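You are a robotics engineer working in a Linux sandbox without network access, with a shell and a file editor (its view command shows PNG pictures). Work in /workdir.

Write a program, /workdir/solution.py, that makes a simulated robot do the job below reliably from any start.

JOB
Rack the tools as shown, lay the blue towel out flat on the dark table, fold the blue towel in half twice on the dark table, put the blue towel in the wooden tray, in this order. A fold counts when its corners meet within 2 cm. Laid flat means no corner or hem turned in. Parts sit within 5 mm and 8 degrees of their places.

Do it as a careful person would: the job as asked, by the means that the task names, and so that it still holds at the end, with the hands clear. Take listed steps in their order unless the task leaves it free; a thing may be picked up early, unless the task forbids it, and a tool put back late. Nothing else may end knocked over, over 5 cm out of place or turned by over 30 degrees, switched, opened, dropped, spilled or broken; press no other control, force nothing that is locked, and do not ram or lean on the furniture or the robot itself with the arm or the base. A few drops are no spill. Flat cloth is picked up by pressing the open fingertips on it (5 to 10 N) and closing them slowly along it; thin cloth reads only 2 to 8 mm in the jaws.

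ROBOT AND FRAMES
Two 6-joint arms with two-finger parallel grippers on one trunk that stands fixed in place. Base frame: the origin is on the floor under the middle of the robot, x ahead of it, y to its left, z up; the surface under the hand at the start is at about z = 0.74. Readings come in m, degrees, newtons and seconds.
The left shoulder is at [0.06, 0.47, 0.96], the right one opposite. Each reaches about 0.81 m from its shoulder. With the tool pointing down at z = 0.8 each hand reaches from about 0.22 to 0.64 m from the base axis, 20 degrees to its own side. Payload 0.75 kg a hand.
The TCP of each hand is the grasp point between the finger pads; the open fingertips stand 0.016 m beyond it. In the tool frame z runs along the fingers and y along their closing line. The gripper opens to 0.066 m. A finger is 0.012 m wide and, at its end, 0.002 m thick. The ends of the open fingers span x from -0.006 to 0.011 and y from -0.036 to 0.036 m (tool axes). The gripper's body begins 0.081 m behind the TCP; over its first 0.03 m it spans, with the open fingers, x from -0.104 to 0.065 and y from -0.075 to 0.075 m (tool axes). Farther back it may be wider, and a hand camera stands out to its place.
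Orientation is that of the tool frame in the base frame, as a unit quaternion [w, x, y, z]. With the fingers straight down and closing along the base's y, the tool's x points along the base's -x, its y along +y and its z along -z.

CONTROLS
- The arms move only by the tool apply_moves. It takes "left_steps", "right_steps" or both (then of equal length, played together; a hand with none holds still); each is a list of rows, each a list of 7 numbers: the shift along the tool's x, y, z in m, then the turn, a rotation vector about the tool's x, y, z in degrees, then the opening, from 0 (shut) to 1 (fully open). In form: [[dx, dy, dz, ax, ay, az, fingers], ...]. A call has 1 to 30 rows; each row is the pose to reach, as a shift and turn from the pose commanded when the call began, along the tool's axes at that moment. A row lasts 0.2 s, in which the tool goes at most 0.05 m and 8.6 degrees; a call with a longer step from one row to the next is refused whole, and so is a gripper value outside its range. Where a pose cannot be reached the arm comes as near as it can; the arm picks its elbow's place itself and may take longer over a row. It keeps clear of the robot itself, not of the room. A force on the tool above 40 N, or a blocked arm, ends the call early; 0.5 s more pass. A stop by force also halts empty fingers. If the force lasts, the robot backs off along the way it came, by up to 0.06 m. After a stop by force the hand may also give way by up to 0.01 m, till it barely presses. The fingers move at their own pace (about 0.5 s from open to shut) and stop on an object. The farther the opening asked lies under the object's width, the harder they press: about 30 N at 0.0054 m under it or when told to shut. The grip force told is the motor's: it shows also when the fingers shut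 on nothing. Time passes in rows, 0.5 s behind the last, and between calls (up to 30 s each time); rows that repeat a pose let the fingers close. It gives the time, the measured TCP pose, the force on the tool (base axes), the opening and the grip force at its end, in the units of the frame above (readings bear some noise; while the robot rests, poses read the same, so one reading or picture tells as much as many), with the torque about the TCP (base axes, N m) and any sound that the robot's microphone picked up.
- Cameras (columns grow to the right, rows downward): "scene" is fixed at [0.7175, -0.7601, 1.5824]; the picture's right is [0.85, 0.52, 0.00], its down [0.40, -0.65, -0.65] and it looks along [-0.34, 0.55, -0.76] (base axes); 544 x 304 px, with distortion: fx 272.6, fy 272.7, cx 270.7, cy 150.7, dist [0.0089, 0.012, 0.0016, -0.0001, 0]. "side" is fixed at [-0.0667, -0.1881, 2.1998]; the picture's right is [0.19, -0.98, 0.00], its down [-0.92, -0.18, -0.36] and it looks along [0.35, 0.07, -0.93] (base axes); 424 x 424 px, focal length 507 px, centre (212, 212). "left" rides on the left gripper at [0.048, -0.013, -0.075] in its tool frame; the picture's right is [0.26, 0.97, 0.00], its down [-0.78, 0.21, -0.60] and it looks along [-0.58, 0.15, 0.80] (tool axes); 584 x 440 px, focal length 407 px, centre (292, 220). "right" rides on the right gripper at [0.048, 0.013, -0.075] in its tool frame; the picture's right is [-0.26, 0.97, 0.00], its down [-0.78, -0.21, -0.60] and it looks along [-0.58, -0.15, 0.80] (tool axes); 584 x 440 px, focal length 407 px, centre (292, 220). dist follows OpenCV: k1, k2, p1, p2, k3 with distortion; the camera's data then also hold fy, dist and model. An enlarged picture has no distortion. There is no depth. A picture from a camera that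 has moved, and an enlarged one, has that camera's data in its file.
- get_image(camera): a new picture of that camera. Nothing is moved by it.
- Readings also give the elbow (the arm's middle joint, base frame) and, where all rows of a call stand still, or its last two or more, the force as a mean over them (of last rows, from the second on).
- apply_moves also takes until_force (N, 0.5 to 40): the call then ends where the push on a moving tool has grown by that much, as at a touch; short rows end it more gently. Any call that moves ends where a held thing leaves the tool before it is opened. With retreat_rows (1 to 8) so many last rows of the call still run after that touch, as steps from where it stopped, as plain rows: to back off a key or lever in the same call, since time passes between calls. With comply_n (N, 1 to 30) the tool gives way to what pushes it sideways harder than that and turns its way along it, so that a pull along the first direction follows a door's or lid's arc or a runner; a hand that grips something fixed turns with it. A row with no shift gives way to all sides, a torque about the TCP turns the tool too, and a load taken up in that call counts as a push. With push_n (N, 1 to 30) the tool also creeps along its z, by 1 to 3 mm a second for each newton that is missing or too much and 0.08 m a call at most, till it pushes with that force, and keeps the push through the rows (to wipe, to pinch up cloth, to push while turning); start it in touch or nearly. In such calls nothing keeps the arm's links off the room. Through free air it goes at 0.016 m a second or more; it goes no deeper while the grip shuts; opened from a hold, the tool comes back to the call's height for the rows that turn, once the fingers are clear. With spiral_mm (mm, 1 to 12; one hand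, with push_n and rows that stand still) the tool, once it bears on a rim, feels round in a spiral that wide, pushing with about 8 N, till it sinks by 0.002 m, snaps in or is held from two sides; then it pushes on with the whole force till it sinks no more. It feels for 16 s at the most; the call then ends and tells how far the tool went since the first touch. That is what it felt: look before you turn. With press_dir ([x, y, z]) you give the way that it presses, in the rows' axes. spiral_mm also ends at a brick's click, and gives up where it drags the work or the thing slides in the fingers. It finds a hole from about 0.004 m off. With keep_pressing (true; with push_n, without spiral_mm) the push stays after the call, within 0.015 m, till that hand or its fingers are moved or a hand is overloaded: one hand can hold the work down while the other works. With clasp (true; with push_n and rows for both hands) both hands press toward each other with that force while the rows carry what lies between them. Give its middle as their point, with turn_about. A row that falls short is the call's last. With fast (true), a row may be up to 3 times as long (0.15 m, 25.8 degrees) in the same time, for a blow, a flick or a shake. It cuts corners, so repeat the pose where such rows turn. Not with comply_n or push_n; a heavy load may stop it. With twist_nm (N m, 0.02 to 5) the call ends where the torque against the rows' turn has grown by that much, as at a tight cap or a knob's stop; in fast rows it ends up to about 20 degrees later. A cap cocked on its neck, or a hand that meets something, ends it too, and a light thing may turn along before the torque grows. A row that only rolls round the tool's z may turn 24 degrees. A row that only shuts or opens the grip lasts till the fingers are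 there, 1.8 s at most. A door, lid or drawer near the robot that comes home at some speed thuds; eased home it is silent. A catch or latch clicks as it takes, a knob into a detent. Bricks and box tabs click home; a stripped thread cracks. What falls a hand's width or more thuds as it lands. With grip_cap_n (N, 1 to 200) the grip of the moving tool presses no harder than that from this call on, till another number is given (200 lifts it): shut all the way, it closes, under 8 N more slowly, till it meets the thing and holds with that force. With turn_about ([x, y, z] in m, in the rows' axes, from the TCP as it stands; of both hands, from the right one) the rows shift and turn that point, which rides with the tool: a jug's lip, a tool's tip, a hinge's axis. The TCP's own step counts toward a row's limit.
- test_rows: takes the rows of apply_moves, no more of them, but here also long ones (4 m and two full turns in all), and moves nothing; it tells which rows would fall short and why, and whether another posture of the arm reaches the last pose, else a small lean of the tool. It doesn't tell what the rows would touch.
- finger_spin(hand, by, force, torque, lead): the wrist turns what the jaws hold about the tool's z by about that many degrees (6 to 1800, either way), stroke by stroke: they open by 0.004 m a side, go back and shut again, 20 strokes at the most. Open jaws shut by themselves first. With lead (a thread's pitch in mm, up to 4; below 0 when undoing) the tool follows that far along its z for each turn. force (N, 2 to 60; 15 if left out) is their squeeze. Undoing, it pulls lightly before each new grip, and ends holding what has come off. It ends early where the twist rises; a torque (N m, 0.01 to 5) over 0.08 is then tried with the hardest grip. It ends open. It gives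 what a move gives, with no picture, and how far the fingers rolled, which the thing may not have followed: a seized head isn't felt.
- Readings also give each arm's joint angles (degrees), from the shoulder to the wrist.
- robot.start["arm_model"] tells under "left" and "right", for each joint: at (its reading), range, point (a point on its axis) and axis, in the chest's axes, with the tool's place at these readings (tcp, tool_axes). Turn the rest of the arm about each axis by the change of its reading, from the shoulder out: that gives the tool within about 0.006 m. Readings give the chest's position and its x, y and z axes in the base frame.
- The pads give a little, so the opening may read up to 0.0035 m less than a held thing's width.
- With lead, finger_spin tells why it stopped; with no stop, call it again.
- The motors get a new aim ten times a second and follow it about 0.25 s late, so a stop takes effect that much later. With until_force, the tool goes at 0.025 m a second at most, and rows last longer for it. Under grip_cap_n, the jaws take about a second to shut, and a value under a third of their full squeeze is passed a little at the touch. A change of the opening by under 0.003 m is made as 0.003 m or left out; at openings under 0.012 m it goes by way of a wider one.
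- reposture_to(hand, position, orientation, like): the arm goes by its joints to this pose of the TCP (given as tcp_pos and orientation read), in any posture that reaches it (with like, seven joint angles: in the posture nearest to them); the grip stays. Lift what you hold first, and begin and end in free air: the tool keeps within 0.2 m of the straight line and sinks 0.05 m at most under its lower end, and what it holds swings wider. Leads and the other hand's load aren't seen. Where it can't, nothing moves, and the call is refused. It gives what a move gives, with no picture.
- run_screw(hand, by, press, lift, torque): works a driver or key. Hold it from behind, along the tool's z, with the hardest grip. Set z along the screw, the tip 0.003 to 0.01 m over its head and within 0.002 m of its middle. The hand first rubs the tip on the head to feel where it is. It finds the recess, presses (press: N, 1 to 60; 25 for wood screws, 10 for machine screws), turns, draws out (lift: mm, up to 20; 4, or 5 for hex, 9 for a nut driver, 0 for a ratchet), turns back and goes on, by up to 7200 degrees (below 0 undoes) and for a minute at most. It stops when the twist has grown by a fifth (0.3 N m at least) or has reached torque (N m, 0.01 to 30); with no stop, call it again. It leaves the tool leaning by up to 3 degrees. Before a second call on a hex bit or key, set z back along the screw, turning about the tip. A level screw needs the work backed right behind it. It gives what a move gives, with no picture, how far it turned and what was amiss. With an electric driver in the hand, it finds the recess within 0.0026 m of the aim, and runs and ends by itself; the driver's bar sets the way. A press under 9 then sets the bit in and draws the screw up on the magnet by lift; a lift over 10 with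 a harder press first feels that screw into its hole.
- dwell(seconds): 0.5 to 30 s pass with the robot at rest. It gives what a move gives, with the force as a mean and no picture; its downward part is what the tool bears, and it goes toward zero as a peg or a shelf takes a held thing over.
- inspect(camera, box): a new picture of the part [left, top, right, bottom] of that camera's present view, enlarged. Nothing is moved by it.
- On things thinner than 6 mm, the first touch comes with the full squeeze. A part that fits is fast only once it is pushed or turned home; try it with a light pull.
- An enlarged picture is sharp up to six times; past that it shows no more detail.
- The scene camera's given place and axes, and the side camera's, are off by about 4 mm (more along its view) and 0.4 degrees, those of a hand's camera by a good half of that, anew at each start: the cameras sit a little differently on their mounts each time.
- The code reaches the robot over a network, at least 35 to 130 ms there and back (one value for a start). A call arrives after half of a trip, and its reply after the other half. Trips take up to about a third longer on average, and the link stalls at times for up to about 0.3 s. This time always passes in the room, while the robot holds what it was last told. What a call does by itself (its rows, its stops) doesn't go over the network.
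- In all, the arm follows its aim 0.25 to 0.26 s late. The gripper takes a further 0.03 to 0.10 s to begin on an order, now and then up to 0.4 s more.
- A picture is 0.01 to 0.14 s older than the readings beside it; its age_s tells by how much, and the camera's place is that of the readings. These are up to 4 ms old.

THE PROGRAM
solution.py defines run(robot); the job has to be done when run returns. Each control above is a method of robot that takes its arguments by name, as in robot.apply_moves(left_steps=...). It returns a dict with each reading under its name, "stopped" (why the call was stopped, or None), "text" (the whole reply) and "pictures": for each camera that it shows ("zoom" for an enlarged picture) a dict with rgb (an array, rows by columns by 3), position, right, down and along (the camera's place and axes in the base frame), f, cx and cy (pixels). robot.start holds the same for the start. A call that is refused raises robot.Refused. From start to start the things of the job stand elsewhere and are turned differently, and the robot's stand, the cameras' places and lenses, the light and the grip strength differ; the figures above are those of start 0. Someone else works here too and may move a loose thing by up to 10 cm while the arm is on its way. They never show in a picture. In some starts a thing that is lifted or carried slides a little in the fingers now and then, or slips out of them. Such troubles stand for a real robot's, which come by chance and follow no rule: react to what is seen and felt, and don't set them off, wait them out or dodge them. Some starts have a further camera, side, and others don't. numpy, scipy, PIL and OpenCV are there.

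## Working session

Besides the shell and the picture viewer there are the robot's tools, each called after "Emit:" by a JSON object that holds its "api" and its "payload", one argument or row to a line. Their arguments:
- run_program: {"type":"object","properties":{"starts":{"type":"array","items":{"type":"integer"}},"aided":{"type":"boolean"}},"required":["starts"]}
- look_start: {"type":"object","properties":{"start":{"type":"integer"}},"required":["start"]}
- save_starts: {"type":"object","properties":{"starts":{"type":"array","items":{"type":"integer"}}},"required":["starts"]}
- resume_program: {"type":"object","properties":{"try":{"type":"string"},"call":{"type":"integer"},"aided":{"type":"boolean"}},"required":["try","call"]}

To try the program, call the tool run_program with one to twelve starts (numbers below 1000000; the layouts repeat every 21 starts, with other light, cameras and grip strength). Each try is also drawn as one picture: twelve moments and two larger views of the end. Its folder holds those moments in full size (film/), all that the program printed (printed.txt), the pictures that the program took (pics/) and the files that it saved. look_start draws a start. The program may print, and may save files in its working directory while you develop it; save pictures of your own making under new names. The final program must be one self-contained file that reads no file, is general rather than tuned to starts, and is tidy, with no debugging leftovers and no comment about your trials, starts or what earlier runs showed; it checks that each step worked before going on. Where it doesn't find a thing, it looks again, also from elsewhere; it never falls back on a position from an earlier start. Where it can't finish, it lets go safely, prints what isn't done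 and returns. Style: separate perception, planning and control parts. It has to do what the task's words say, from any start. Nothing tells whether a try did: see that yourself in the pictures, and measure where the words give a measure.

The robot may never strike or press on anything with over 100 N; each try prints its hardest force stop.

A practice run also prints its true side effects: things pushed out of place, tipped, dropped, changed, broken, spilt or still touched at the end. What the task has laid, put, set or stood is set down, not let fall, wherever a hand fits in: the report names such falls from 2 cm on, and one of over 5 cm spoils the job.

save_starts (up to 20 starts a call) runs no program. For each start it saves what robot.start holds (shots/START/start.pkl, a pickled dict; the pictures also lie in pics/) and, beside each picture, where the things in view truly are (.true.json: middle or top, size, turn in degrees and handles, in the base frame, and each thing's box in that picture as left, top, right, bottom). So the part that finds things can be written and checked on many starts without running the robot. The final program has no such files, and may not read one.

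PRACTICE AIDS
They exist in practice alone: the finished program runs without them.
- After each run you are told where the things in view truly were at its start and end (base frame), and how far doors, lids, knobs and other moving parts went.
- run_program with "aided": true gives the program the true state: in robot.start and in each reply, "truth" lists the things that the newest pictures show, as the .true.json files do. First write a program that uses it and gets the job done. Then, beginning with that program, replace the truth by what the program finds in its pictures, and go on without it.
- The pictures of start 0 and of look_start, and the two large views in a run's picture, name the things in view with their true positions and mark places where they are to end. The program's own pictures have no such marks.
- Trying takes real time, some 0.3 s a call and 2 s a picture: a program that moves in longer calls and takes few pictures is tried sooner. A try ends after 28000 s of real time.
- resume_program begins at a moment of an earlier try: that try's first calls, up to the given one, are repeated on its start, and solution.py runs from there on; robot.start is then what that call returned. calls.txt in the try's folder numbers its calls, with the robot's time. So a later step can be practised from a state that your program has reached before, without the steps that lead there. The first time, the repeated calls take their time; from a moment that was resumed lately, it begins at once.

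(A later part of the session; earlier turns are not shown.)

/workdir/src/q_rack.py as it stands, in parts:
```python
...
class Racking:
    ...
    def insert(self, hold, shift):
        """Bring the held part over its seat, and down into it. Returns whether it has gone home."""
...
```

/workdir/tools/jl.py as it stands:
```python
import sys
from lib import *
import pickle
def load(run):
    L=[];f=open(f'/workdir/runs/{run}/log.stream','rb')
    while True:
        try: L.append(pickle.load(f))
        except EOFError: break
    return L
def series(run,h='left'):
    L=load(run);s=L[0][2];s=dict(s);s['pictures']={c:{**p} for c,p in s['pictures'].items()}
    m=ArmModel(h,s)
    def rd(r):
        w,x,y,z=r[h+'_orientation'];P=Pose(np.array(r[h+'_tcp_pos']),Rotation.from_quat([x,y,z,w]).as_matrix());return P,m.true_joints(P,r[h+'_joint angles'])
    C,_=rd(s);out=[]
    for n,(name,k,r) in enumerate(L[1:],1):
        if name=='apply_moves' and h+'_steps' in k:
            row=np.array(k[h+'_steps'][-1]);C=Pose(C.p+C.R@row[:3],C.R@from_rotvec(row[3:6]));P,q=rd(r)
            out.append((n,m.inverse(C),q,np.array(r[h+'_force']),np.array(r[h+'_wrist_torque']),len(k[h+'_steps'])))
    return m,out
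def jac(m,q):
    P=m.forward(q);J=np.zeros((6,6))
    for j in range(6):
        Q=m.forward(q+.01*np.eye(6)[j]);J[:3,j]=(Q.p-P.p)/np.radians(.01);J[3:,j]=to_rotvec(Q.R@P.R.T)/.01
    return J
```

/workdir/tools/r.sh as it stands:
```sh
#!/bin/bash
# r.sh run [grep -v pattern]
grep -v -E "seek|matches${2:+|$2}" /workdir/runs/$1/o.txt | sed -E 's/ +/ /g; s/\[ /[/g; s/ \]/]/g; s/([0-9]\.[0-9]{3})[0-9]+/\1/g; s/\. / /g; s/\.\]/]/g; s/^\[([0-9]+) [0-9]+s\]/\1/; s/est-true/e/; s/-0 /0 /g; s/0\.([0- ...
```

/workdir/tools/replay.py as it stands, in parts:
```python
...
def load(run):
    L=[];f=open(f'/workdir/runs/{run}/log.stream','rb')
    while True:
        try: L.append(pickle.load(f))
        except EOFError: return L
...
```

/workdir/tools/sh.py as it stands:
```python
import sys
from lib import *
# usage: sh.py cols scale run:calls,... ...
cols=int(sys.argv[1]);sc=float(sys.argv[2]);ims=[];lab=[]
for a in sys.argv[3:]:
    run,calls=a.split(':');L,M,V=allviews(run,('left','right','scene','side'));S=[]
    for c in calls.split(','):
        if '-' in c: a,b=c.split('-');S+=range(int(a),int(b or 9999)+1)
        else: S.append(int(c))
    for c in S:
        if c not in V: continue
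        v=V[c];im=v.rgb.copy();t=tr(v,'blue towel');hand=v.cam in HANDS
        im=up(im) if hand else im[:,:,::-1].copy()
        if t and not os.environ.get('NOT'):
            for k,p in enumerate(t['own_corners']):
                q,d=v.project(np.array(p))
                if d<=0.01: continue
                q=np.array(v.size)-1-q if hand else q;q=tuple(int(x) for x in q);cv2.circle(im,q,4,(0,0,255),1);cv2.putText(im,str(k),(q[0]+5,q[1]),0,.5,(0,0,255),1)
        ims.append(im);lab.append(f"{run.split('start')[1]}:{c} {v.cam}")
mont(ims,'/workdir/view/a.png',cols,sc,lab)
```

Emit:
{"api": "run_program", "payload": {
  "starts": [2,4,7,11,13,9,15,18,12,3],
  "aided": true
}}

```text
start 2: the program ran to its end; ended at 213 s after 191 calls; force stops 0; side effects: ts jigger is still touched; picture: runs/038_start2/film.png
truly, at the start (base frame, m): tool stand middle [0.589, 0.249, 0.766], turned -113.0 degrees; small shaker middle [0.44, 0.304, 0.789], turned 135.0 degrees; copper jigger middle [0.466, 0.459, 0.776], turned -173.0 degrees; walnut muddler middle [0.35, 0.191, 0.816], turned -20.0 degrees; short bar spoon middle [0.299, 0.247, 0.757], turned -93.0 degrees; strainer top middle [0.508, 0.047, 0.764], turned 6.0 degrees; shaker cap middle [0.437, 0.157, 0.751], turned 110.0 degrees; blue towel middle [0.65, -0.391, 0.762], its own corners [[0.666, -0.456, 0.746], [0.742, -0.375, 0.741], [0.663, -0.345, 0.794], [0.563, -0.472, 0.741]], 20% lying open; dark table top [0.63, -0.1, 0.74], turned -90.0 degrees; wooden tray top [0.381, -0.457, 0.746], turned -86.0 degrees; spoon rest middle [0.299, 0.252, 0.748], turned -93.0 degrees; wooden tray middle [0.381, -0.457, 0.755], turned -86.0 degrees
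truly, at the end (base frame, m): tool stand middle [0.589, 0.249, 0.766], turned -113.0 degrees; small shaker middle [0.623, 0.299, 0.797], turned 141.0 degrees; copper jigger middle [0.545, 0.252, 0.829], turned -8.0 degrees; walnut muddler middle [0.35, 0.191, 0.816], turned -20.0 degrees; short bar spoon middle [0.299, 0.247, 0.757], turned -93.0 degrees; strainer top middle [0.623, 0.299, 0.862], turned 31.0 degrees; shaker cap middle [0.623, 0.299, 0.884], turned -147.0 degrees; blue towel middle [0.65, -0.391, 0.762], its own corners [[0.666, -0.456, 0.746], [0.742, -0.375, 0.741], [0.663, -0.345, 0.794], [0.563, -0.472, 0.741]], 20% lying open; dark table top [0.63, -0.1, 0.74], turned -90.0 degrees; wooden tray top [0.381, -0.457, 0.746], turned -86.0 degrees; spoon rest middle [0.299, 0.252, 0.748], turned -93.0 degrees; leaflet middle [0.844, 0.204, 0.873], turned -90.0 degrees; wooden tray middle [0.381, -0.457, 0.755], turned -86.0 degrees
           ~~~~~~~~~~~~^^
Refused: row 1 steps farther than a row can; nothing moved

wall 382 cpu 31

start 4: the program ran to its end; ended at 249 s after 231 calls; force stops 0; side effects: none; picture: runs/038_start4/film.png
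truly, at the start (base frame, m): tool stand middle [0.583, 0.441, 0.766], turned 70.0 degrees; small shaker middle [0.453, 0.499, 0.789], turned -90.0 degrees; copper jigger middle [0.37, 0.49, 0.776], turned -103.0 degrees; walnut muddler middle [0.312, 0.558, 0.816], turned -27.0 degrees; short bar spoon middle [0.292, 0.31, 0.757], turned -90.0 degrees; strainer top middle [0.447, 0.381, 0.764], turned 92.0 degrees; shaker cap middle [0.551, 0.163, 0.751], turned 43.0 degrees; blue towel middle [0.629, -0.228, 0.762], its own corners [[0.642, -0.298, 0.748], [0.732, -0.254, 0.741], [0.711, -0.175, 0.741], [0.541, -0.28, 0.741]], 20% lying open; dark table top [0.63, 0.05, 0.74], turned -90.0 degrees; wooden tray top [0.367, -0.27, 0.746], turned -90.0 degrees; spoon rest middle [0.292, 0.315, 0.748], turned -90.0 degrees; wooden tray middle [0.367, -0.27, 0.755], turned -90.0 degrees
truly, at the end (base frame, m): tool stand middle [0.583, 0.441, 0.766], turned 70.0 degrees; small shaker middle [0.549, 0.386, 0.797], turned -95.0 degrees; copper jigger middle [0.576, 0.458, 0.784], turned 130.0 degrees; walnut muddler middle [0.595, 0.512, 0.824], turned 50.0 degrees; short bar spoon middle [0.292, 0.31, 0.757], turned -90.0 degrees; strainer top middle [0.549, 0.386, 0.862], turned 95.0 degrees; shaker cap middle [0.549, 0.386, 0.884], turned 61.0 degrees; blue towel middle [0.629, -0.228, 0.762], its own corners [[0.642, -0.298, 0.748], [0.732, -0.254, 0.741], [0.711, -0.175, 0.741], [0.541, -0.28, 0.741]], 20% lying open; dark table top [0.63, 0.05, 0.74], turned -90.0 degrees; wooden tray top [0.367, -0.27, 0.746], turned -90.0 degrees; leaflet middle [0.851, 0.39, 0.873], turned -84.0 degrees; spoon rest middle [0.292, 0.315, 0.748], turned -90.0 degrees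; wooden tray middle [0.367, -0.27, 0.755], turned -90.0 degrees
wall 431 cpu 41

start 7: the program ran to its end; ended at 77 s after 50 calls; force stops 0; side effects: ts tin is still touched; picture: runs/038_start7/film.png
truly, at the start (base frame, m): tool stand middle [0.589, 0.232, 0.766], turned 106.0 degrees; small shaker middle [0.436, 0.151, 0.789], turned -167.0 degrees; copper jigger middle [0.566, 0.514, 0.776], turned 152.0 degrees; walnut muddler middle [0.513, 0.417, 0.816], turned 57.0 degrees; short bar spoon middle [0.293, 0.318, 0.757], turned -91.0 degrees; strainer top middle [0.452, 0.247, 0.764], turned -67.0 degrees; shaker cap middle [0.357, 0.331, 0.751], turned 112.0 degrees; blue towel middle [0.653, -0.302, 0.76], its own corners [[0.707, -0.349, 0.742], [0.746, -0.25, 0.752], [0.662, -0.241, 0.781], [0.595, -0.405, 0.741]], 19% lying open; dark table top [0.63, 0.0, 0.74], turned -90.0 degrees; wooden tray top [0.38, -0.399, 0.746], turned -94.0 degrees; wooden tray middle [0.38, -0.399, 0.755], turned -94.0 degrees
truly, at the end (base frame, m): tool stand middle [0.589, 0.232, 0.766], turned 106.0 degrees; small shaker middle [0.477, 0.238, 0.814], turned 35.0 degrees; copper jigger middle [0.566, 0.514, 0.776], turned 152.0 degrees; walnut muddler middle [0.513, 0.417, 0.816], turned 57.0 degrees; short bar spoon middle [0.293, 0.318, 0.757], turned -91.0 degrees; strainer top middle [0.448, 0.249, 0.764], turned -66.0 degrees; shaker cap middle [0.357, 0.331, 0.751], turned 112.0 degrees; blue towel middle [0.653, -0.302, 0.76], its own corners [[0.707, -0.349, 0.742], [0.746, -0.25, 0.752], [0.662, -0.241, 0.781], [0.595, -0.405, 0.741]], 19% lying open; dark table top [0.63, 0.0, 0.74], turned -90.0 degrees; wooden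 tray top [0.38, -0.399, 0.746], turned -94.0 degrees; spoon rest middle [0.293, 0.323, 0.748], turned -91.0 degrees; wooden tray middle [0.38, -0.399, 0.755], turned -94.0 degrees; leaflet middle [0.857, 0.196, 0.873], turned -96.0 degrees
           ~~~~~~~~~~~~^^
Refused: row 1 steps farther than a row can; nothing moved

wall 197 cpu 26

start 11: the program ran to its end; ended at 112 s after 92 calls; force stops 1, the hardest at 64 N; side effects: ts tin is still touched; picture: runs/038_start11/film.png
truly, at the start (base frame, m): tool stand middle [0.63, 0.256, 0.766], turned -86.0 degrees; small shaker middle [0.442, 0.313, 0.789], turned -179.0 degrees; copper jigger middle [0.428, 0.407, 0.776], turned 2.0 degrees; walnut muddler middle [0.371, 0.3, 0.816], turned -21.0 degrees; short bar spoon middle [0.306, 0.135, 0.757], turned -79.0 degrees; strainer top middle [0.561, 0.088, 0.764], turned -101.0 degrees; shaker cap middle [0.399, -0.039, 0.751], turned -79.0 degrees; blue towel middle [0.638, -0.424, 0.759], its own corners [[0.643, -0.479, 0.746], [0.736, -0.419, 0.742], [0.699, -0.394, 0.811], [0.582, -0.48, 0.741]], 21% lying open; dark table top [0.63, -0.1, 0.74], turned -90.0 degrees; wooden tray top [0.382, -0.433, 0.746], turned -91.0 degrees; spoon rest middle [0.305, 0.14, 0.748], turned -79.0 degrees; wooden tray middle [0.382, -0.433, 0.755], turned -91.0 degrees
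truly, at the end (base frame, m): tool stand middle [0.63, 0.256, 0.766], turned -86.0 degrees; small shaker middle [0.535, 0.342, 0.839], turned 23.0 degrees; copper jigger middle [0.428, 0.407, 0.776], turned 2.0 degrees; walnut muddler middle [0.371, 0.3, 0.816], turned -21.0 degrees; short bar spoon middle [0.306, 0.135, 0.757], turned -79.0 degrees; strainer top middle [0.561, 0.088, 0.764], turned -101.0 degrees; shaker cap middle [0.399, -0.039, 0.751], turned -79.0 degrees; blue towel middle [0.638, -0.424, 0.759], its own corners [[0.643, -0.479, 0.746], [0.736, -0.419, 0.742], [0.699, -0.394, 0.811], [0.582, -0.48, 0.741]], 21% lying open; dark table top [0.63, -0.1, 0.74], turned -90.0 degrees; wooden tray top [0.382, -0.433, 0.746], turned -91.0 degrees; leaflet middle [0.831, 0.234, 0.873], turned -82.0 degrees; spoon rest middle [0.305, 0.14, 0.748], turned -79.0 degrees; wooden tray middle [0.382, -0.433, 0.755], turned -91.0 degrees
           ~~~~~~~~~~~~^^
Refused: row 1 steps farther than a row can; nothing moved

wall 248 cpu 29

start 13: the program ran to its end; ended at 274 s after 273 calls; force stops 4, the hardest at 43 N; side effects: ts dome is still touched; picture: runs/038_start13/film.png
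truly, at the start (base frame, m): tool stand middle [0.585, 0.113, 0.766], turned -58.0 degrees; small shaker middle [0.444, 0.364, 0.789], turned -38.0 degrees; copper jigger middle [0.41, 0.472, 0.776], turned 153.0 degrees; walnut muddler middle [0.423, 0.222, 0.816], turned 30.0 degrees; short bar spoon middle [0.327, 0.176, 0.757], turned -97.0 degrees; strainer top middle [0.427, 0.067, 0.764], turned 21.0 degrees; shaker cap middle [0.57, 0.382, 0.751], turned 55.0 degrees; blue towel middle [0.619, -0.484, 0.762], its own corners [[0.64, -0.542, 0.743], [0.71, -0.46, 0.758], [0.7, -0.489, 0.769], [0.534, -0.547, 0.741]], 18% lying open; dark table top [0.63, -0.1, 0.74], turned -90.0 degrees; wooden tray top [0.385, -0.442, 0.746], turned -93.0 degrees; spoon rest middle [0.328, 0.181, 0.748], turned -97.0 degrees; wooden tray middle [0.385, -0.442, 0.755], turned -93.0 degrees
truly, at the end (base frame, m): tool stand middle [0.585, 0.114, 0.766], turned -58.0 degrees; small shaker middle [0.549, 0.181, 0.801], turned -48.0 degrees; copper jigger middle [0.41, 0.472, 0.776], turned 153.0 degrees; walnut muddler middle [0.424, 0.441, 0.754], turned 73.0 degrees; short bar spoon middle [0.355, 0.185, 0.754], turned -73.0 degrees; strainer top middle [0.33, 0.3, 0.886], turned 44.0 degrees; shaker cap middle [0.57, 0.382, 0.751], turned 55.0 degrees; blue towel middle [0.619, -0.484, 0.762], its own corners [[0.64, -0.542, 0.743], [0.71, -0.46, 0.758], [0.7, -0.489, 0.769], [0.534, -0.547, 0.741]], 18% lying open; dark table top [0.63, -0.1, 0.74], turned -90.0 degrees; wooden tray top [0.385, -0.442, 0.746], turned -93.0 degrees; spoon rest middle [0.328, 0.181, 0.748], turned -97.0 degrees; wooden tray middle [0.385, -0.442, 0.755], turned -93.0 degrees
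wall 491 cpu 31

start 9: the program ran to its end; ended at 330 s after 326 calls; force stops 7, the hardest at 45 N; side effects: ts dome is still touched; ts tin does not stay where it was left; ts dome does not stay where it was left; picture: runs/038_start9/film.png
truly, at the start (base frame, m): tool stand middle [0.594, 0.215, 0.766], turned -107.0 degrees; small shaker middle [0.544, 0.421, 0.789], turned 145.0 degrees; copper jigger middle [0.365, 0.193, 0.776], turned 9.0 degrees; walnut muddler middle [0.461, 0.314, 0.816], turned -104.0 degrees; short bar spoon middle [0.296, 0.205, 0.757], turned -82.0 degrees; strainer top middle [0.457, 0.226, 0.764], turned -102.0 degrees; shaker cap middle [0.336, -0.023, 0.751], turned 153.0 degrees; blue towel middle [0.634, -0.429, 0.76], its own corners [[0.648, -0.495, 0.742], [0.737, -0.445, 0.741], [0.675, -0.381, 0.802], [0.505, -0.492, 0.741]], 22% lying open; dark table top [0.63, -0.1, 0.74], turned -90.0 degrees; wooden tray top [0.381, -0.477, 0.746], turned -86.0 degrees; wooden tray middle [0.381, -0.477, 0.755], turned -86.0 degrees; spoon rest middle [0.295, 0.209, 0.748], turned -82.0 degrees
truly, at the end (base frame, m): tool stand middle [0.594, 0.216, 0.766], turned -107.0 degrees; small shaker middle [0.619, 0.274, 0.799], turned 140.0 degrees; copper jigger middle [0.365, 0.193, 0.776], turned 9.0 degrees; walnut muddler middle [0.461, 0.314, 0.816], turned -104.0 degrees; short bar spoon middle [0.296, 0.205, 0.757], turned -82.0 degrees; strainer top middle [0.622, 0.274, 0.87], turned -124.0 degrees; shaker cap middle [0.336, -0.023, 0.751], turned 153.0 degrees; blue towel middle [0.634, -0.429, 0.76], its own corners [[0.648, -0.495, 0.742], [0.737, -0.445, 0.741], [0.675, -0.381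, 0.802], [0.505, -0.492, 0.741]], 22% lying open; dark table top [0.63, -0.1, 0.74], turned -90.0 degrees; wooden tray top [0.381, -0.477, 0.746], turned -86.0 degrees; leaflet middle [0.843, 0.16, 0.873], turned -97.0 degrees; wooden tray middle [0.381, -0.477, 0.755], turned -86.0 degrees; spoon rest middle [0.295, 0.209, 0.748], turned -82.0 degrees
wall 618 cpu 30

start 15: the program ran to its end; ended at 398 s after 427 calls; force stops 0; side effects: ts muddler is still touched; picture: runs/038_start15/film.png
truly, at the start (base frame, m): tool stand middle [0.568, 0.32, 0.766], turned -88.0 degrees; small shaker middle [0.455, 0.571, 0.789], turned -44.0 degrees; copper jigger middle [0.354, 0.108, 0.776], turned 26.0 degrees; walnut muddler middle [0.433, 0.401, 0.816], turned 165.0 degrees; short bar spoon middle [0.298, 0.319, 0.757], turned -83.0 degrees; strainer top middle [0.431, 0.331, 0.764], turned -97.0 degrees; shaker cap middle [0.414, 0.212, 0.751], turned 77.0 degrees; blue towel middle [0.651, -0.332, 0.759], its own corners [[0.69, -0.393, 0.748], [0.754, -0.353, 0.741], [0.717, -0.361, 0.783], [0.508, -0.387, 0.741]], 27% lying open; dark table top [0.63, 0.0, 0.74], turned -90.0 degrees; wooden tray top [0.378, -0.327, 0.746], turned -87.0 degrees; wooden tray middle [0.378, -0.327, 0.755], turned -87.0 degrees; spoon rest middle [0.297, 0.324, 0.748], turned -83.0 degrees
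truly, at the end (base frame, m): tool stand middle [0.568, 0.32, 0.766], turned -88.0 degrees; small shaker middle [0.58, 0.384, 0.797], turned -74.0 degrees; copper jigger middle [0.581, 0.308, 0.784], turned 161.0 degrees; walnut muddler middle [0.582, 0.261, 0.871], turned 76.0 degrees; short bar spoon middle [0.298, 0.319, 0.757], turned -83.0 degrees; strainer top middle [0.58, 0.384, 0.862], turned -122.0 degrees; shaker cap middle [0.58, 0.384, 0.884], turned 100.0 degrees; blue towel middle [0.651, -0.332, 0.759], its own corners [[0.69, -0.393, 0.748], [0.754, -0.353, 0.741], [0.717, -0.361, 0.783], [0.508, -0.387, 0.741]], 27% lying open; dark table top [0.63, 0.0, 0.74], turned -90.0 degrees; wooden tray top [0.378, -0.327, 0.746], turned -87.0 degrees; leaflet middle [0.836, 0.308, 0.873], turned -84.0 degrees; spoon rest middle [0.297, 0.324, 0.748], turned -83.0 degrees; wooden tray middle [0.378, -0.327, 0.755], turned -87.0 degrees
wall 729 cpu 37

start 18: the program ran to its end; ended at 288 s after 253 calls; force stops 0; side effects: none; picture: runs/038_start18/film.png
truly, at the start (base frame, m): tool stand middle [0.559, 0.438, 0.766], turned -72.0 degrees; small shaker middle [0.523, 0.185, 0.789], turned -18.0 degrees; copper jigger middle [0.375, 0.421, 0.776], turned 101.0 degrees; walnut muddler middle [0.41, 0.535, 0.816], turned 24.0 degrees; short bar spoon middle [0.318, 0.263, 0.757], turned -82.0 degrees; strainer top middle [0.417, 0.233, 0.764], turned 6.0 degrees; shaker cap middle [0.339, 0.529, 0.751], turned -34.0 degrees; blue towel middle [0.632, -0.368, 0.76], its own corners [[0.662, -0.415, 0.741], [0.733, -0.332, 0.741], [0.726, -0.373, 0.766], [0.528, -0.458, 0.741]], 25% lying open; dark table top [0.63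, 0.0, 0.74], turned -90.0 degrees; wooden tray top [0.39, -0.36, 0.746], turned -90.0 degrees; spoon rest middle [0.317, 0.268, 0.748], turned -82.0 degrees; wooden tray middle [0.39, -0.36, 0.755], turned -90.0 degrees
truly, at the end (base frame, m): tool stand middle [0.558, 0.438, 0.766], turned -73.0 degrees; small shaker middle [0.55, 0.502, 0.797], turned 18.0 degrees; copper jigger middle [0.573, 0.428, 0.784], turned -109.0 degrees; walnut muddler middle [0.41, 0.535, 0.816], turned 24.0 degrees; short bar spoon middle [0.318, 0.263, 0.757], turned -82.0 degrees; strainer top middle [0.55, 0.502, 0.862], turned 42.0 degrees; shaker cap middle [0.55, 0.502, 0.884], turned 14.0 degrees; blue towel middle [0.632, -0.368, 0.76], its own corners [[0.662, -0.415, 0.741], [0.733, -0.332, 0.741], [0.726, -0.373, 0.766], [0.528, -0.458, 0.741]], 25% lying open; dark table top [0.63, 0.0, 0.74], turned -90.0 degrees; wooden tray top [0.39, -0.36, 0.746], turned -90.0 degrees; spoon rest middle [0.317, 0.268, 0.748], turned -82.0 degrees; wooden tray middle [0.39, -0.36, 0.755], turned -90.0 degrees; leaflet middle [0.796, 0.251, 0.873], turned -103.0 degrees
wall 503 cpu 50

start 12: the program ran to its end; ended at 75 s after 47 calls; force stops 0; side effects: ts tin is still touched; picture: runs/038_start12/film.png
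truly, at the start (base frame, m): tool stand middle [0.633, 0.193, 0.766], turned -93.0 degrees; small shaker middle [0.433, 0.079, 0.789], turned 47.0 degrees; copper jigger middle [0.314, 0.399, 0.776], turned -27.0 degrees; walnut muddler middle [0.54, 0.244, 0.816], turned 4.0 degrees; short bar spoon middle [0.295, 0.178, 0.757], turned -88.0 degrees; strainer top middle [0.494, 0.377, 0.764], turned 56.0 degrees; shaker cap middle [0.402, 0.358, 0.751], turned 103.0 degrees; blue towel middle [0.678, -0.433, 0.761], its own corners [[0.685, -0.487, 0.742], [0.771, -0.445, 0.741], [0.767, -0.437, 0.77], [0.549, -0.498, 0.741]], 24% lying open; dark table top [0.63, -0.1, 0.74], turned -90.0 degrees; wooden tray top [0.378, -0.454, 0.746], turned -91.0 degrees; wooden tray middle [0.378, -0.454, 0.755], turned -91.0 degrees
truly, at the end (base frame, m): tool stand middle [0.633, 0.193, 0.766], turned -93.0 degrees; small shaker middle [0.364, 0.081, 0.831], turned 45.0 degrees; copper jigger middle [0.314, 0.399, 0.776], turned -27.0 degrees; walnut muddler middle [0.54, 0.244, 0.816], turned 4.0 degrees; short bar spoon middle [0.295, 0.178, 0.757], turned -88.0 degrees; strainer top middle [0.494, 0.377, 0.764], turned 56.0 degrees; shaker cap middle [0.402, 0.358, 0.751], turned 103.0 degrees; blue towel middle [0.678, -0.433, 0.761], its own corners [[0.685, -0.487, 0.742], [0.771, -0.445, 0.741], [0.767, -0.437, 0.77], [0.549, -0.498, 0.741]], 24% lying open; dark table top [0.63, -0.1, 0.74], turned -90.0 degrees; wooden tray top [0.378, -0.454, 0.746], turned -91.0 degrees; spoon rest middle [0.295, 0.182, 0.748], turned -88.0 degrees; wooden tray middle [0.378, -0.454, 0.755], turned -91.0 degrees
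wall 193 cpu 28

start 3: the program ran to its end; ended at 316 s after 324 calls; force stops 0; side effects: ts jigger is still touched; picture: runs/038_start3/film.png
truly, at the start (base frame, m): tool stand middle [0.592, 0.385, 0.766], turned 63.0 degrees; small shaker middle [0.447, 0.499, 0.789], turned -90.0 degrees; copper jigger middle [0.331, 0.458, 0.776], turned 70.0 degrees; walnut muddler middle [0.49, 0.093, 0.816], turned -84.0 degrees; short bar spoon middle [0.294, 0.304, 0.757], turned -95.0 degrees; strainer top middle [0.418, 0.227, 0.764], turned -158.0 degrees; shaker cap middle [0.595, 0.125, 0.751], turned -136.0 degrees; blue towel middle [0.661, -0.282, 0.76], its own corners [[0.667, -0.359, 0.741], [0.762, -0.33, 0.741], [0.739, -0.266, 0.749], [0.557, -0.324, 0.741]], 20% lying open; dark table top [0.63, 0.0, 0.74], turned -90.0 degrees; wooden tray top [0.368, -0.265, 0.746], turned -91.0 degrees; wooden tray middle [0.368, -0.265, 0.755], turned -91.0 degrees
truly, at the end (base frame, m): tool stand middle [0.592, 0.385, 0.766], turned 63.0 degrees; small shaker middle [0.554, 0.335, 0.797], turned -94.0 degrees; copper jigger middle [0.585, 0.403, 0.83], turned 69.0 degrees; walnut muddler middle [0.49, 0.093, 0.816], turned -84.0 degrees; short bar spoon middle [0.294, 0.304, 0.757], turned -95.0 degrees; strainer top middle [0.554, 0.335, 0.862], turned -134.0 degrees; shaker cap middle [0.554, 0.335, 0.884], turned -89.0 degrees; blue towel middle [0.661, -0.282, 0.76], its own corners [[0.667, -0.359, 0.741], [0.762, -0.33, 0.741], [0.739, -0.266, 0.749], [0.557, -0.324, 0.741]], 20% lying open; dark table top [0.63, 0.0, 0.74], turned -90.0 degrees; wooden tray top [0.368, -0.265, 0.746], turned -91.0 degrees; leaflet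 middle [0.829, 0.329, 0.873], turned -91.0 degrees; spoon rest middle [0.295, 0.309, 0.748], turned -95.0 degrees; wooden tray middle [0.368, -0.265, 0.755], turned -91.0 degrees
wall 575 cpu 35
```

```bash
cd /workdir; for s in 7 12 11 2; do echo == $s; W=170 tools/r.sh 038_start$s miss | grep -v "^ *\^\|^ *~" | tail -22 | grep -v "^ *File\|^ *self\.\|^ *return\|^ *t=time" ; done
```

```text
== 7
 if not any(self.insert(hold, shift) for shift in SEAT_SEARCH):
 left, click = self.body.sink(hand, home(), 32.0 if part.clicks else 4.5)
 went = self.steer(hand, raised(goal, height - more / TOOL_STIFFNESS))
Refused: row 1 steps farther than a row can; nothing moved

== 12
27 wall .638
27 == RACK shaker left -45.0 1.2 tilt 24
29 sight shaker .06 [-5.070 2.601 0]
29 SLIP ~~~~~~~~~~^^^^^^^^^^^^^^^^^^^^^^^^^^^^^^^^^^^ .066 {'name': 'small shaker', 'centre': [.365, .081, .789], 'size': [.06, .06, .098], 'yaw': 45.0, 'tilt': 0, 'foot_
33 == RACK shaker left -52.5 1.2 tilt 24
35 sight shaker .87 [-1.927 .131 0]
37 sight shaker .68 [-.181 -.045 0]
43 gripped .056 fit 1.04 [-1.7 0 2.6] e [-2.7 3.8 -0] tilt .0/0
45 held 1.04 .95 1.10 [.1 0 -0] [0 -.3 -0] e [-2.7 4.3 -.9] tilt .3/0
45 FAIL shaker Trouble('the left arm finds no free way') [' File "solution.py", line 1132, in route']
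== 11
 if not any(self.insert(hold, shift) for shift in SEAT_SEARCH):
 left, click = self.body.sink(hand, home(), 32.0 if part.clicks else 4.5)
 went = self.steer(hand, raised(goal, height - more / TOOL_STIFFNESS))
Refused: row 1 steps farther than a row can; nothing moved

== 2
 if not any(self.insert(hold, shift) for shift in SEAT_SEARCH):
Refused: row 1 steps farther than a row can; nothing moved
```

```bash
cd /workdir; for s in 7 11; do echo == $s; W=170 tools/r.sh 038_start$s | grep -E "^[0-9]" | tail -n +2 | head -30 | tail -24; done; echo == 2;  W=170 tools/r.sh 038_start2 | grep -E "^[0-9]" | grep -A40 "RACK jigger"
```

```text
== 7
27 missing []
27 == RACK shaker left -37.5 1.2 tilt 18
29 sight shaker 1.02 [-.738 -.712 0]
31 sight shaker .92 [.323 -.081 0]
32 miss [-.2 -.2 1] [-.1 0 .2] F [1 -1 2] 
33 miss [-.9 -.2 1.2] [-.2 0 -.1] F [1 0 2] 
34 miss [-.6 1 -.4] [.3 -.2 -.1] F [1 -1 2] 
37 gripped .056 fit 1.04 [-.4 0 .5] e [-2.2 -3.6 0] tilt .0/0
39 held 1.04 .93 1.03
41 held 1.04 .96 1.10 [0 0 .1] [0 -.3 0] e [-1.3 -4.4 -.9] tilt 1.6/2
41 stand .00 7 [0 0 0] e [-2.2 -4.9 .5] tilt .0/0
43 stand .68 13 [1.4 -1.2 0] e [-.8 -6.1 .5] tilt .0/0
44 miss [-66.8 38 -12.5] [0 .4 .1] F [3 -2 2] 
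45 miss [-69.4 38.3 -9.4] [.1 -.4 -.1] F [8 -5 6] 
46 miss [-86.4 44.1 -14.3] [-.1 -.1 -1] F [7 -5 7] 
47 ! {'left hand out of reach, approached as far as the arm can': 'row 4 (row 4: joint 6 at its end (1 is at the shoulder); short by .014 m and 1.0 degrees)'}
47 miss [-109.4 62.7 -25.8] [1.1 .4 -1.1] F [9 -5 -3] 
48 ! {'left hand out of reach, approached as far as the arm can': 'row 1 (row 1: joint 6 at its end (1 is at the shoulder); short by .022 m and 2.0 degrees)'}
48 miss [-126.2 73 -17] [.6 -.9 -1] F [8 -4 -2] 
49 above [98.6 94] foot .751 tilt 26
49 Traceback (most recent call last):
== 11
34 ! {'stopped': 'stopped in row 3 (left hand): the force on the tool passed its limit at 64 N (the readings are from after the stop); the commanded pose is now the measu
34 miss [5.1 -1.2 27.9] [-1.1 -.6 2.2] F [-3 0 4] 
36 SLIP ~~~~~~~~~~~~~~~^^^^^^^^^^^^ .0 {'name': 'small shaker', 'centre': [.471, .301, .789], 'size': [.06, .06, .098], 'yaw': -178.0, 'tilt': 0, 'foot_top_z': [.74, .838
41 == RACK shaker left -3.0 1.0 tilt 18
43 sight shaker 1.11 [.141 .018 0]
45 sight shaker 1.03 [-.028 .350 0]
46 miss [1.2 -1.1 -.6] [0 -.1 .1] F [0 0 3] 
47 miss [1.7 -1.4 -1.5] [.2 -.2 -.2] F [1 -1 3] 
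48 miss [1.3 -1 -1.5] [.2 -.2 -.1] F [1 0 2] 
51 gripped .055 fit .89 [.4 0 -1] e [2.2 3.5 -0] tilt .0/0
53 held .89 .84 .88
55 held .89 .58 .85 [-1 0 1.7] [0 -2 0] e [-1.3 6.2 -.9] tilt 3.1/2
55 stand .00 0 [0 0 0] e [3 4.9 .5] tilt .0/0
56 ! {'left hand out of reach, approached as far as the arm can': 'row 1 (row 1: joint 6 at its end (1 is at the shoulder); short by .012 m and 3.0 degrees)'}
57 stand .00 0 [0 0 0] e [3 4.9 .5] tilt .0/0
58 ! {'left hand out of reach, approached as far as the arm can': 'row 1 (row 1: joint 2, 6 at its end (1 is at the shoulder); short by .008 m and 2.0 degrees)'}
58 miss [-59.2 13.4 1.2] [.2 1.7 .3] F [-2 0 0] 
59 ! {'left hand out of reach, approached as far as the arm can': 'row 1 (row 1: joint 6 at its end (1 is at the shoulder); short by .011 m and 3.0 degrees)'}
59 miss [-5.6 12 -8.5] [0 -.5 .5] F [5 -2 -1] 
60 ! {'left hand out of reach, approached as far as the arm can': 'row 1 (row 1: joint 6 at its end (1 is at the shoulder); short by .01 m and 3.0 degrees)'}
60 miss [-49.2 12.2 -6.8] [-.1 -1.1 .6] F [8 -3 0] 
61 ! {'left hand out of reach, approached as far as the arm can': 'row 1 (row 1: joint 6 at its end (1 is at the shoulder); short by .009 m and 3.0 degrees)'}
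61 miss [-48.9 12.1 -5.9] [-.2 -1.5 .6] F [9 -3 1] 
62 ! {'left hand out of reach, approached as far as the arm can': 'row 1 (row 1: joint 6 at its end (1 is at the shoulder); short by .011 m and 3.0 degrees)'}
== 2
124 == RACK jigger left .0 1.3 tilt 18
126 sight jigger 1.09 [-.669 -.510 0]
128 sight jigger 1.22 [-.149 .299 0]
129 miss [-.3 .4 -.2] [0 -.1 .2] F [1 0 2] 
130 miss [.8 .1 .7] [-.1 -.1 .3] F [1 0 2] 
131 miss [-1.2 .9 -.4] [.3 0 0] F [1 -1 3] 
134 gripped .038 fit .73 [1.6 0 -.5] e [-.7 -1.7 -.5] tilt .0/1
136 held .73 .74 .74
138 held .73 .65 .66
138 stand .87 21 [-.1 1.1 0] e [-1.7 -.6 .5] tilt .0/0
140 stand .94 24 [0 .6 0] e [-1.6 -1.1 .5] tilt .0/0
141 miss [.3 -.7 1.8] [-.1 .1 -.2] F [1 -1 2] 
142 miss [.8 -.6 .3] [-.1 .1 -.2] F [2 0 1] 
143 miss [.8 -.3 -1.2] [-.1 -.1 -0] F [2 -2 1] 
144 miss [-.2 -.3 -1.3] [.2 -.2 .1] F [0 0 1] 
145 above [-.5 -.6] foot .775 tilt 1
146 miss [.2 -.4 23.2] [.1 0 0] F [2 0 2] push 1
147 miss [.1 -.2 19.5] [.1 -.1 0] F [1 -1 1] push 2
148 miss [.1 -1.6 15.8] [0 -.2 -.3] F [1 -1 2] push 2
149 miss [-.9 -1.5 12.1] [-.1 .1 -.1] F [1 0 0] push 2
150 miss [-.9 -1.3 8.2] [0 .2 -.1] F [0 0 1] push 2
151 miss [.9 -.9 6.3] [-.1 -.2 -.2] F [1 -2 5] push 3
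152 miss [1.2 -.5 5.7] [.1 -.5 -.4] F [0 -1 7] push 5
153 miss [.5 -.2 6] [.2 -.3 -.5] F [-3 0 3] eased
154 in 6.0 False [-.5 -.6] foot .754 tilt 1
157 held .73 .29 .63 [0 0 -.4] [0 -2.1 0] e [-1.4 -2 .3] tilt .8/1
157 stand 1.10 37 [-.3 .6 0] e [-1.8 -1.1 .5] tilt .0/0
159 stand .93 22 [0 .1 0] e [-1.8 -1 .5] tilt .0/0
160 miss [2.2 -.2 3.8] [-.2 -.5 .1] F [1 0 1] 
161 miss [1.5 0 1.6] [-.1 -.5 .2] F [2 -1 2] 
162 miss [.9 .2 1.6] [-.1 -.3 .1] F [1 0 2] 
163 miss [.5 .3 1.4] [-.1 -.2 .1] F [-1 0 1] 
164 above [-1.5 -1] foot .777 tilt 1
165 miss [-.8 0 23.7] [.1 .4 -.1] F [-2 1 1] push 0
166 miss [1.9 -.6 22.6] [-.2 -.5 -.2] F [3 -1 6] push 3
167 miss [1.8 -.9 22.4] [.1 -.6 -.2] F [2 0 8] push 5
168 miss [1.5 -.9 22.5] [0 -.4 -.1] F [0 1 4] eased
169 in 22.5 False [-.5 -.6] foot .770 tilt 3
172 held .63 .30 .80 [-.6 0 .3] [0 3.4 0] e [-.4 -2.4 -.4] tilt 4.9/5
172 stand 1.15 38 [0 -.1 0] e [-1.8 -1.2 .5] tilt .0/0
174 stand .91 20 [-.1 0 0] e [-1.9 -1.2 .5] tilt .0/0
```

```bash
cd /workdir/tools; cat moved.py; cat > /tmp/t4.py <<'E'
import sys;sys.path.insert(0,'/workdir/tools')
from replay import *
for run in ('038_start11','038_start12','034_start11'):
    L=load(run);print(run)
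    for n,(name,k,r) in enumerate(L[:42]):
        t=[t for t in r.get('truth') or [] if t['name']=='small shaker']
        if n>24: print(n,name[:5],round(r['t'],1),r['left_tcp_pos'],r['left_gripper_width'],t and t[0]['centre'],r.get('heard') or '')
E
python3 /tmp/t4.py | awk '{print}' | cut -c1-110 | head -56
```

```text
import sys,glob
from jl import *
for pat in sys.argv[1:]:
  for d in sorted(glob.glob(f'/workdir/runs/{pat}/log.stream')):
    run=d.split('/')[-2]
    try: L=load(run)
    except Exception as e: continue
    last={}
    for c,(n,k,r) in enumerate(L):
        for t in r.get('truth') or []:
            if 'centre' not in t: continue
            p=np.array(t['centre']);nm=t['name']
            if nm in last and length((p-last[nm][0])[:2])>.02 and abs(p[2]-last[nm][0][2])<.004 and t.get('foot_top_z',[0])[0]<.76 and not t.get('tilt'):
                hands=[np.array(L[j][2][h+'_tcp_pos']) for j in range(last[nm][1],c+1) for h in HANDS if h+'_tcp_pos' in L[j][2]]
                near=min([length(x-last[nm][0]) for x in hands],default=9)
                if nm!='blue towel' or near>.08: print(run,nm,last[nm][1],'->',c,'t %.0f'%r.get('t',0),((p-last[nm][0])*1e3).round(),'nearest hand %.2f'%near)
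            last[nm]=(p,c)
038_start11
25 apply 25.9 [0.3383, 0.5245, 1.0596] 0.0661 [0.442, 0.313, 0.789] Traceback (most recent call last):
  File "/tmp/t4.py", line 7, in <module>
    if n>24: print(n,name[:5],round(r['t'],1),r['left_tcp_pos'],r['left_gripper_width'],t and t[0]['centre'],r.get('heard') or '')
                                    ~^^^^^
KeyError: 't'
```

```bash
cd /workdir/tools; sed -i "s/round(r\['t'\],1),r\['left_tcp_pos'\],r\['left_gripper_width'\]/r.get('t'),r.get('left_tcp_pos')/; s/n>24/27<n<36/" /tmp/t4.py; python3 /tmp/t4.py | cut -c1-110; python3 moved.py '038*' '037*'
```

```text
038_start11
28 apply 54.3 [0.4374, 0.3141, 0.8831] [0.442, 0.313, 0.789] 
29 get_i None None [0.442, 0.313, 0.789] 
30 apply 55.6 [0.4421, 0.3111, 0.8605] [0.442, 0.313, 0.789] 
31 get_i None None [0.442, 0.313, 0.789] 
32 apply 56.7 [0.4447, 0.3102, 0.855] [0.442, 0.313, 0.789] 
33 apply 57.7 [0.4456, 0.3108, 0.8545] [0.443, 0.313, 0.789] 
34 apply 58.7 [0.4465, 0.3107, 0.8553] [0.444, 0.312, 0.789] 
35 apply 59.7 [0.4462, 0.311, 0.8554] [0.445, 0.312, 0.789] 
038_start12
28 apply 56.7 [0.4289, 0.0782, 0.8829] [0.365, 0.081, 0.789] 
29 get_i None None [0.365, 0.081, 0.789] 
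30 apply 59.5 [0.3686, 0.1044, 0.9969] [0.365, 0.081, 0.789] 
31 get_i None None [0.365, 0.081, 0.789] 
32 apply 62.6 [0.4417, 0.2113, 0.9667] [0.365, 0.081, 0.789] 
33 get_i None None [0.365, 0.081, 0.789] 
34 apply 67.1 [0.3633, 0.0747, 0.887] [0.365, 0.081, 0.789] 
35 get_i None None [0.365, 0.081, 0.789] 
034_start11
28 apply 58.1 [0.4388, 0.3148, 0.887] [0.402, 0.345, 0.789] 
29 get_i None None [0.402, 0.345, 0.789] 
30 get_i None None [0.402, 0.345, 0.789] 
31 get_i None None [0.402, 0.345, 0.789] 
038_start11 small shaker 35 -> 36 t 61 [ 26. -11.   0.] nearest hand 0.07
038_start12 small shaker 27 -> 28 t 57 [-68.   2.   0.] nearest hand 0.09
038_start15 small shaker 27 -> 28 t 54 [57.  4.  0.] nearest hand 0.09
038_start3 small shaker 27 -> 28 t 57 [ 31. -85.   0.] nearest hand 0.10
038_start4 small shaker 31 -> 32 t 66 [41. 47.  0.] nearest hand 0.10
```

```bash
cd /workdir; W=150 tools/r.sh 038_start11 | head -10; cd tools; rm -f ../view/a.png; NOT=1 python3 sh.py 3 0.8 038_start11:29,31,45
```

```text
27 wall .642
27 missing []
27 == RACK shaker left -112.5 1.5 tilt 18
29 sight shaker .97 [-.094 -.312 0]
31 sight shaker 1.14 [-.233 .251 0]
32 miss [3.2 -1.7 1.5] [-.2 -.3 -.2] F [2 0 3] 
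33 miss [4.2 -1.1 15.1] [-.8 -.7 1] F [-3 4 32] 
34 ! {'stopped': 'stopped in row 3 (left hand): the force on the tool passed its limit at 64 N (the readings are from after the stop); the commanded p
34 miss [5.1 -1.2 27.9] [-1.1 -.6 2.2] F [-3 0 4] 
36 SLIP ~~~~~~~~~~~~~~~^^^^^^^^^^^^ .0 {'name': 'small shaker', 'centre': [.471, .301, .789], 'size': [.06, .06, .098], 'yaw': -178.0, 'tilt': 0, 'foo
```

View /workdir/view/a.png

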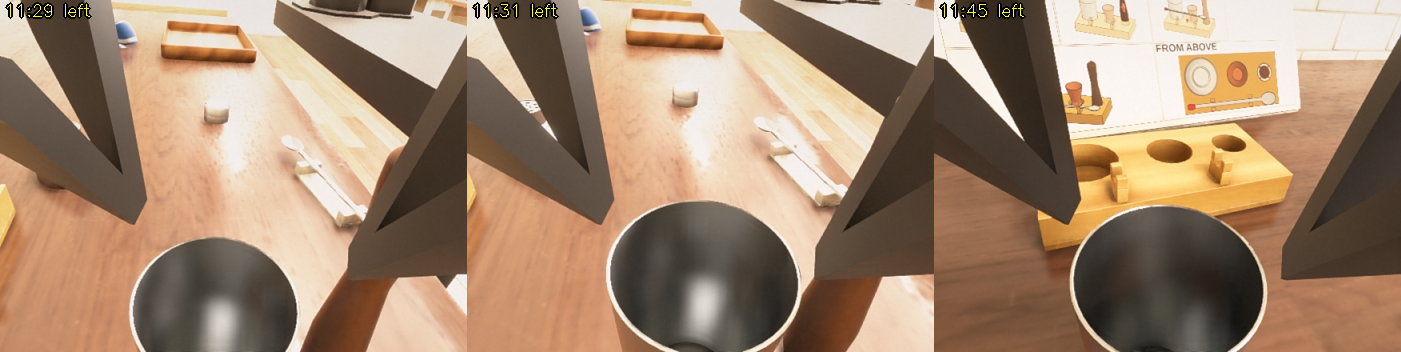

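```bash
cd /workdir/tools; cat > /tmp/t5.py <<'E'
import sys;sys.path.insert(0,'/workdir/tools')
from jl import *
np.set_printoptions(precision=2,suppress=True,linewidth=200)
for run,a,b in (('038_start11',28,33),('038_start11',42,49),('038_start2',125,151),('038_start4',33,50)):
    m,S=series(run);print(run);prev=None
    for n,c,q,F,T,k in S:
        if a<=n<=b and prev is not None: print(n,k,'dc',c-prev,'lag',c-q,'q',q.round(0) if n==a else '')
        prev=c
E
python3 /tmp/t5.py | sed -E 's/ +/ /g; s/0\.([0-9])/.\1/g'
```

```text
038_start11
28 12 dc [ 13.59 34.31 -6.63 36.21 -25.47 -24.2 ] lag [ .41 .65 -1.05 -.69 -.1 .23] q [ 14. 19. 101. 19. 65. -108.]
30 3 dc [ .45 2.69 .98 -.3 -3.31 -1.03] lag [ .39 .23 .05 -.95 -.54 .56] q 
32 2 dc [-.04 .57 .74 .42 -1.43 -.38] lag [ .31 .18 .61 -.77 -.55 .49] q 
33 2 dc [-.09 1.38 1.07 .44 -2.17 -.86] lag [ .59 1.85 .99 -1.21 -1.64 -.46] q 
038_start11
42 9 dc [ 12.6 23.53 -8.43 3.41 -31.16 46.59] lag [ 1.01 5.13 1.97 -1.22 -6.65 -1.29] q [ 21. 14. 109. 4. 40. -13.]
44 3 dc [ .04 2.8 .42 .34 -3.93 -.33] lag [ .95 5.36 2.39 -1.04 -6.39 -1.72] q 
46 2 dc [-.08 .94 .5 .35 -1.17 -.6 ] lag [ .78 5.26 2.44 -.8 -6.21 -2.19] q 
47 2 dc [-.17 1.76 .51 .48 -2.19 -.69] lag [ .54 5.17 2.37 -.44 -5.98 -2.36] q 
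48 2 dc [-.15 1.45 .42 .61 -1.8 -.64] lag [ .41 5.2 2.2 -.09 -5.77 -2.69] q 
49 1 dc [0. 0. 0. 0. 0. 0.] lag [ .7 5.16 2.25 -.89 -6.35 -2.05] q 
038_start2
125 12 dc [-15.03 -25.53 59.18 -.69 -33.53 1.31] lag [-.21 .31 -.38 -1.35 -.13 .88] q [ 3. 10. 120. -1. 32. 3.]
127 3 dc [-.12 2.96 1.59 -1.55 -4.08 1.18] lag [-.19 .18 .51 -2.15 -.43 1.67] q 
129 2 dc [-.02 .96 .63 -.84 -1.79 .79] lag [-.16 .22 .35 -2.01 -.22 1.43] q 
130 2 dc [ .01 2.03 .46 -.06 -2.45 .03] lag [-.16 .23 .54 -2.01 -.36 1.19] q 
131 2 dc [ .01 1.81 .42 -.1 -2.17 -.03] lag [-.18 .32 .2 -1.31 -.19 .72] q 
132 1 dc [0. 0. 0. 0. 0. 0.] lag [-.13 .25 .22 -1.62 -.02 1.03] q 
133 1 dc [0. 0. 0. 0. 0. 0.] lag [-.39 .23 .13 -1.05 -.03 .15] q 
135 5 dc [ .16 -7.72 -2.39 .58 8.43 -.37] lag [-.2 -1.28 -.33 -1.45 -.09 1.06] q 
137 18 dc [ 22.19 28.94 -51.28 2.47 23.66 -3.3 ] lag [ .07 .32 -.67 -.42 .08 0. ] q 
139 2 dc [ .13 1.39 1.04 -.63 -2.29 .03] lag [ .19 .33 .12 -.87 -.39 .24] q 
141 2 dc [ .03 .54 .5 -.13 -1.08 .2 ] lag [ .18 .3 .49 -.99 -.76 .49] q 
142 2 dc [ .01 .3 .45 -.13 -.79 .16] lag [ .21 .1 .75 -1.11 -.86 .64] q 
143 2 dc [ .02 .05 .35 -.12 -.44 .16] lag [ .23 .02 .57 -1.12 -.42 .61] q 
144 2 dc [ .02 -.01 .08 -.07 -0. .06] lag [ .06 .06 .37 -.64 -.28 .07] q 
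146 2 dc [-.13 .49 .24 .4 -.7 -.31] lag [-0. .13 .69 -.46 -.71 .05] q 
147 2 dc [-.04 .31 .28 .09 -.6 -.08] lag [-.04 .22 .58 -.32 -.6 -.08] q 
148 2 dc [-.04 .28 .12 .11 -.36 -.11] lag [-.15 .08 .71 -.38 -.51 .18] q 
149 2 dc [-.08 .28 .22 .02 -.44 .16] lag [-.22 .11 .68 -.51 -.66 .18] q 
150 2 dc [-.07 .32 .17 -.06 -.53 .01] lag [-.26 .04 .81 -.61 -.86 .22] q 
151 2 dc [-.06 .33 .23 -.25 -.66 .03] lag [-.23 .18 .9 -.76 -.74 .39] q 
038_start4
34 7 dc [ 4.25 -3.02 -18.51 1.3 39.15 7.94] lag [ .3 -.91 -.47 -.62 .16 .32] q 
36 10 dc [-19.24 -23.18 32.08 .83 -27.67 -64.91] lag [-.2 -.76 -.01 -.5 -.17 .03] q 
38 10 dc [ 9.16 33.95 -25.82 -2.14 -6.97 58.64] lag [ .11 -.03 -.41 -1.02 -.22 .5 ] q 
40 3 dc [ .09 1.83 1.68 -1.02 -3.51 .48] lag [ .13 .17 .11 -1.23 -.2 .72] q 
42 2 dc [ .01 .85 .42 -.11 -1.22 .11] lag [ .19 .18 .1 -1.3 -.05 .78] q 
43 2 dc [ .03 1.42 .73 -.09 -2.06 .08] lag [ .15 .06 .31 -1.29 -.17 .61] q 
44 2 dc [ 0. 1.2 .65 -.04 -1.81 -.04] lag [ .14 .17 .06 -1.24 -0. .38] q 
45 1 dc [0. 0. 0. 0. 0. 0.] lag [ .1 .12 .06 -.96 .08 .52] q 
46 1 dc [0. 0. 0. 0. 0. 0.] lag [ .09 .2 -.09 -.97 .25 .51] q 
48 5 dc [ .02 -5.68 -3.13 -.05 7.02 -.04] lag [ .03 -1.47 -.71 -1.03 .2 .42] q 
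50 11 dc [ 19.39 1.14 -18.78 1.04 1.35 -.84] lag [-.17 -.04 -.24 -.39 -.22 .09] q 
```

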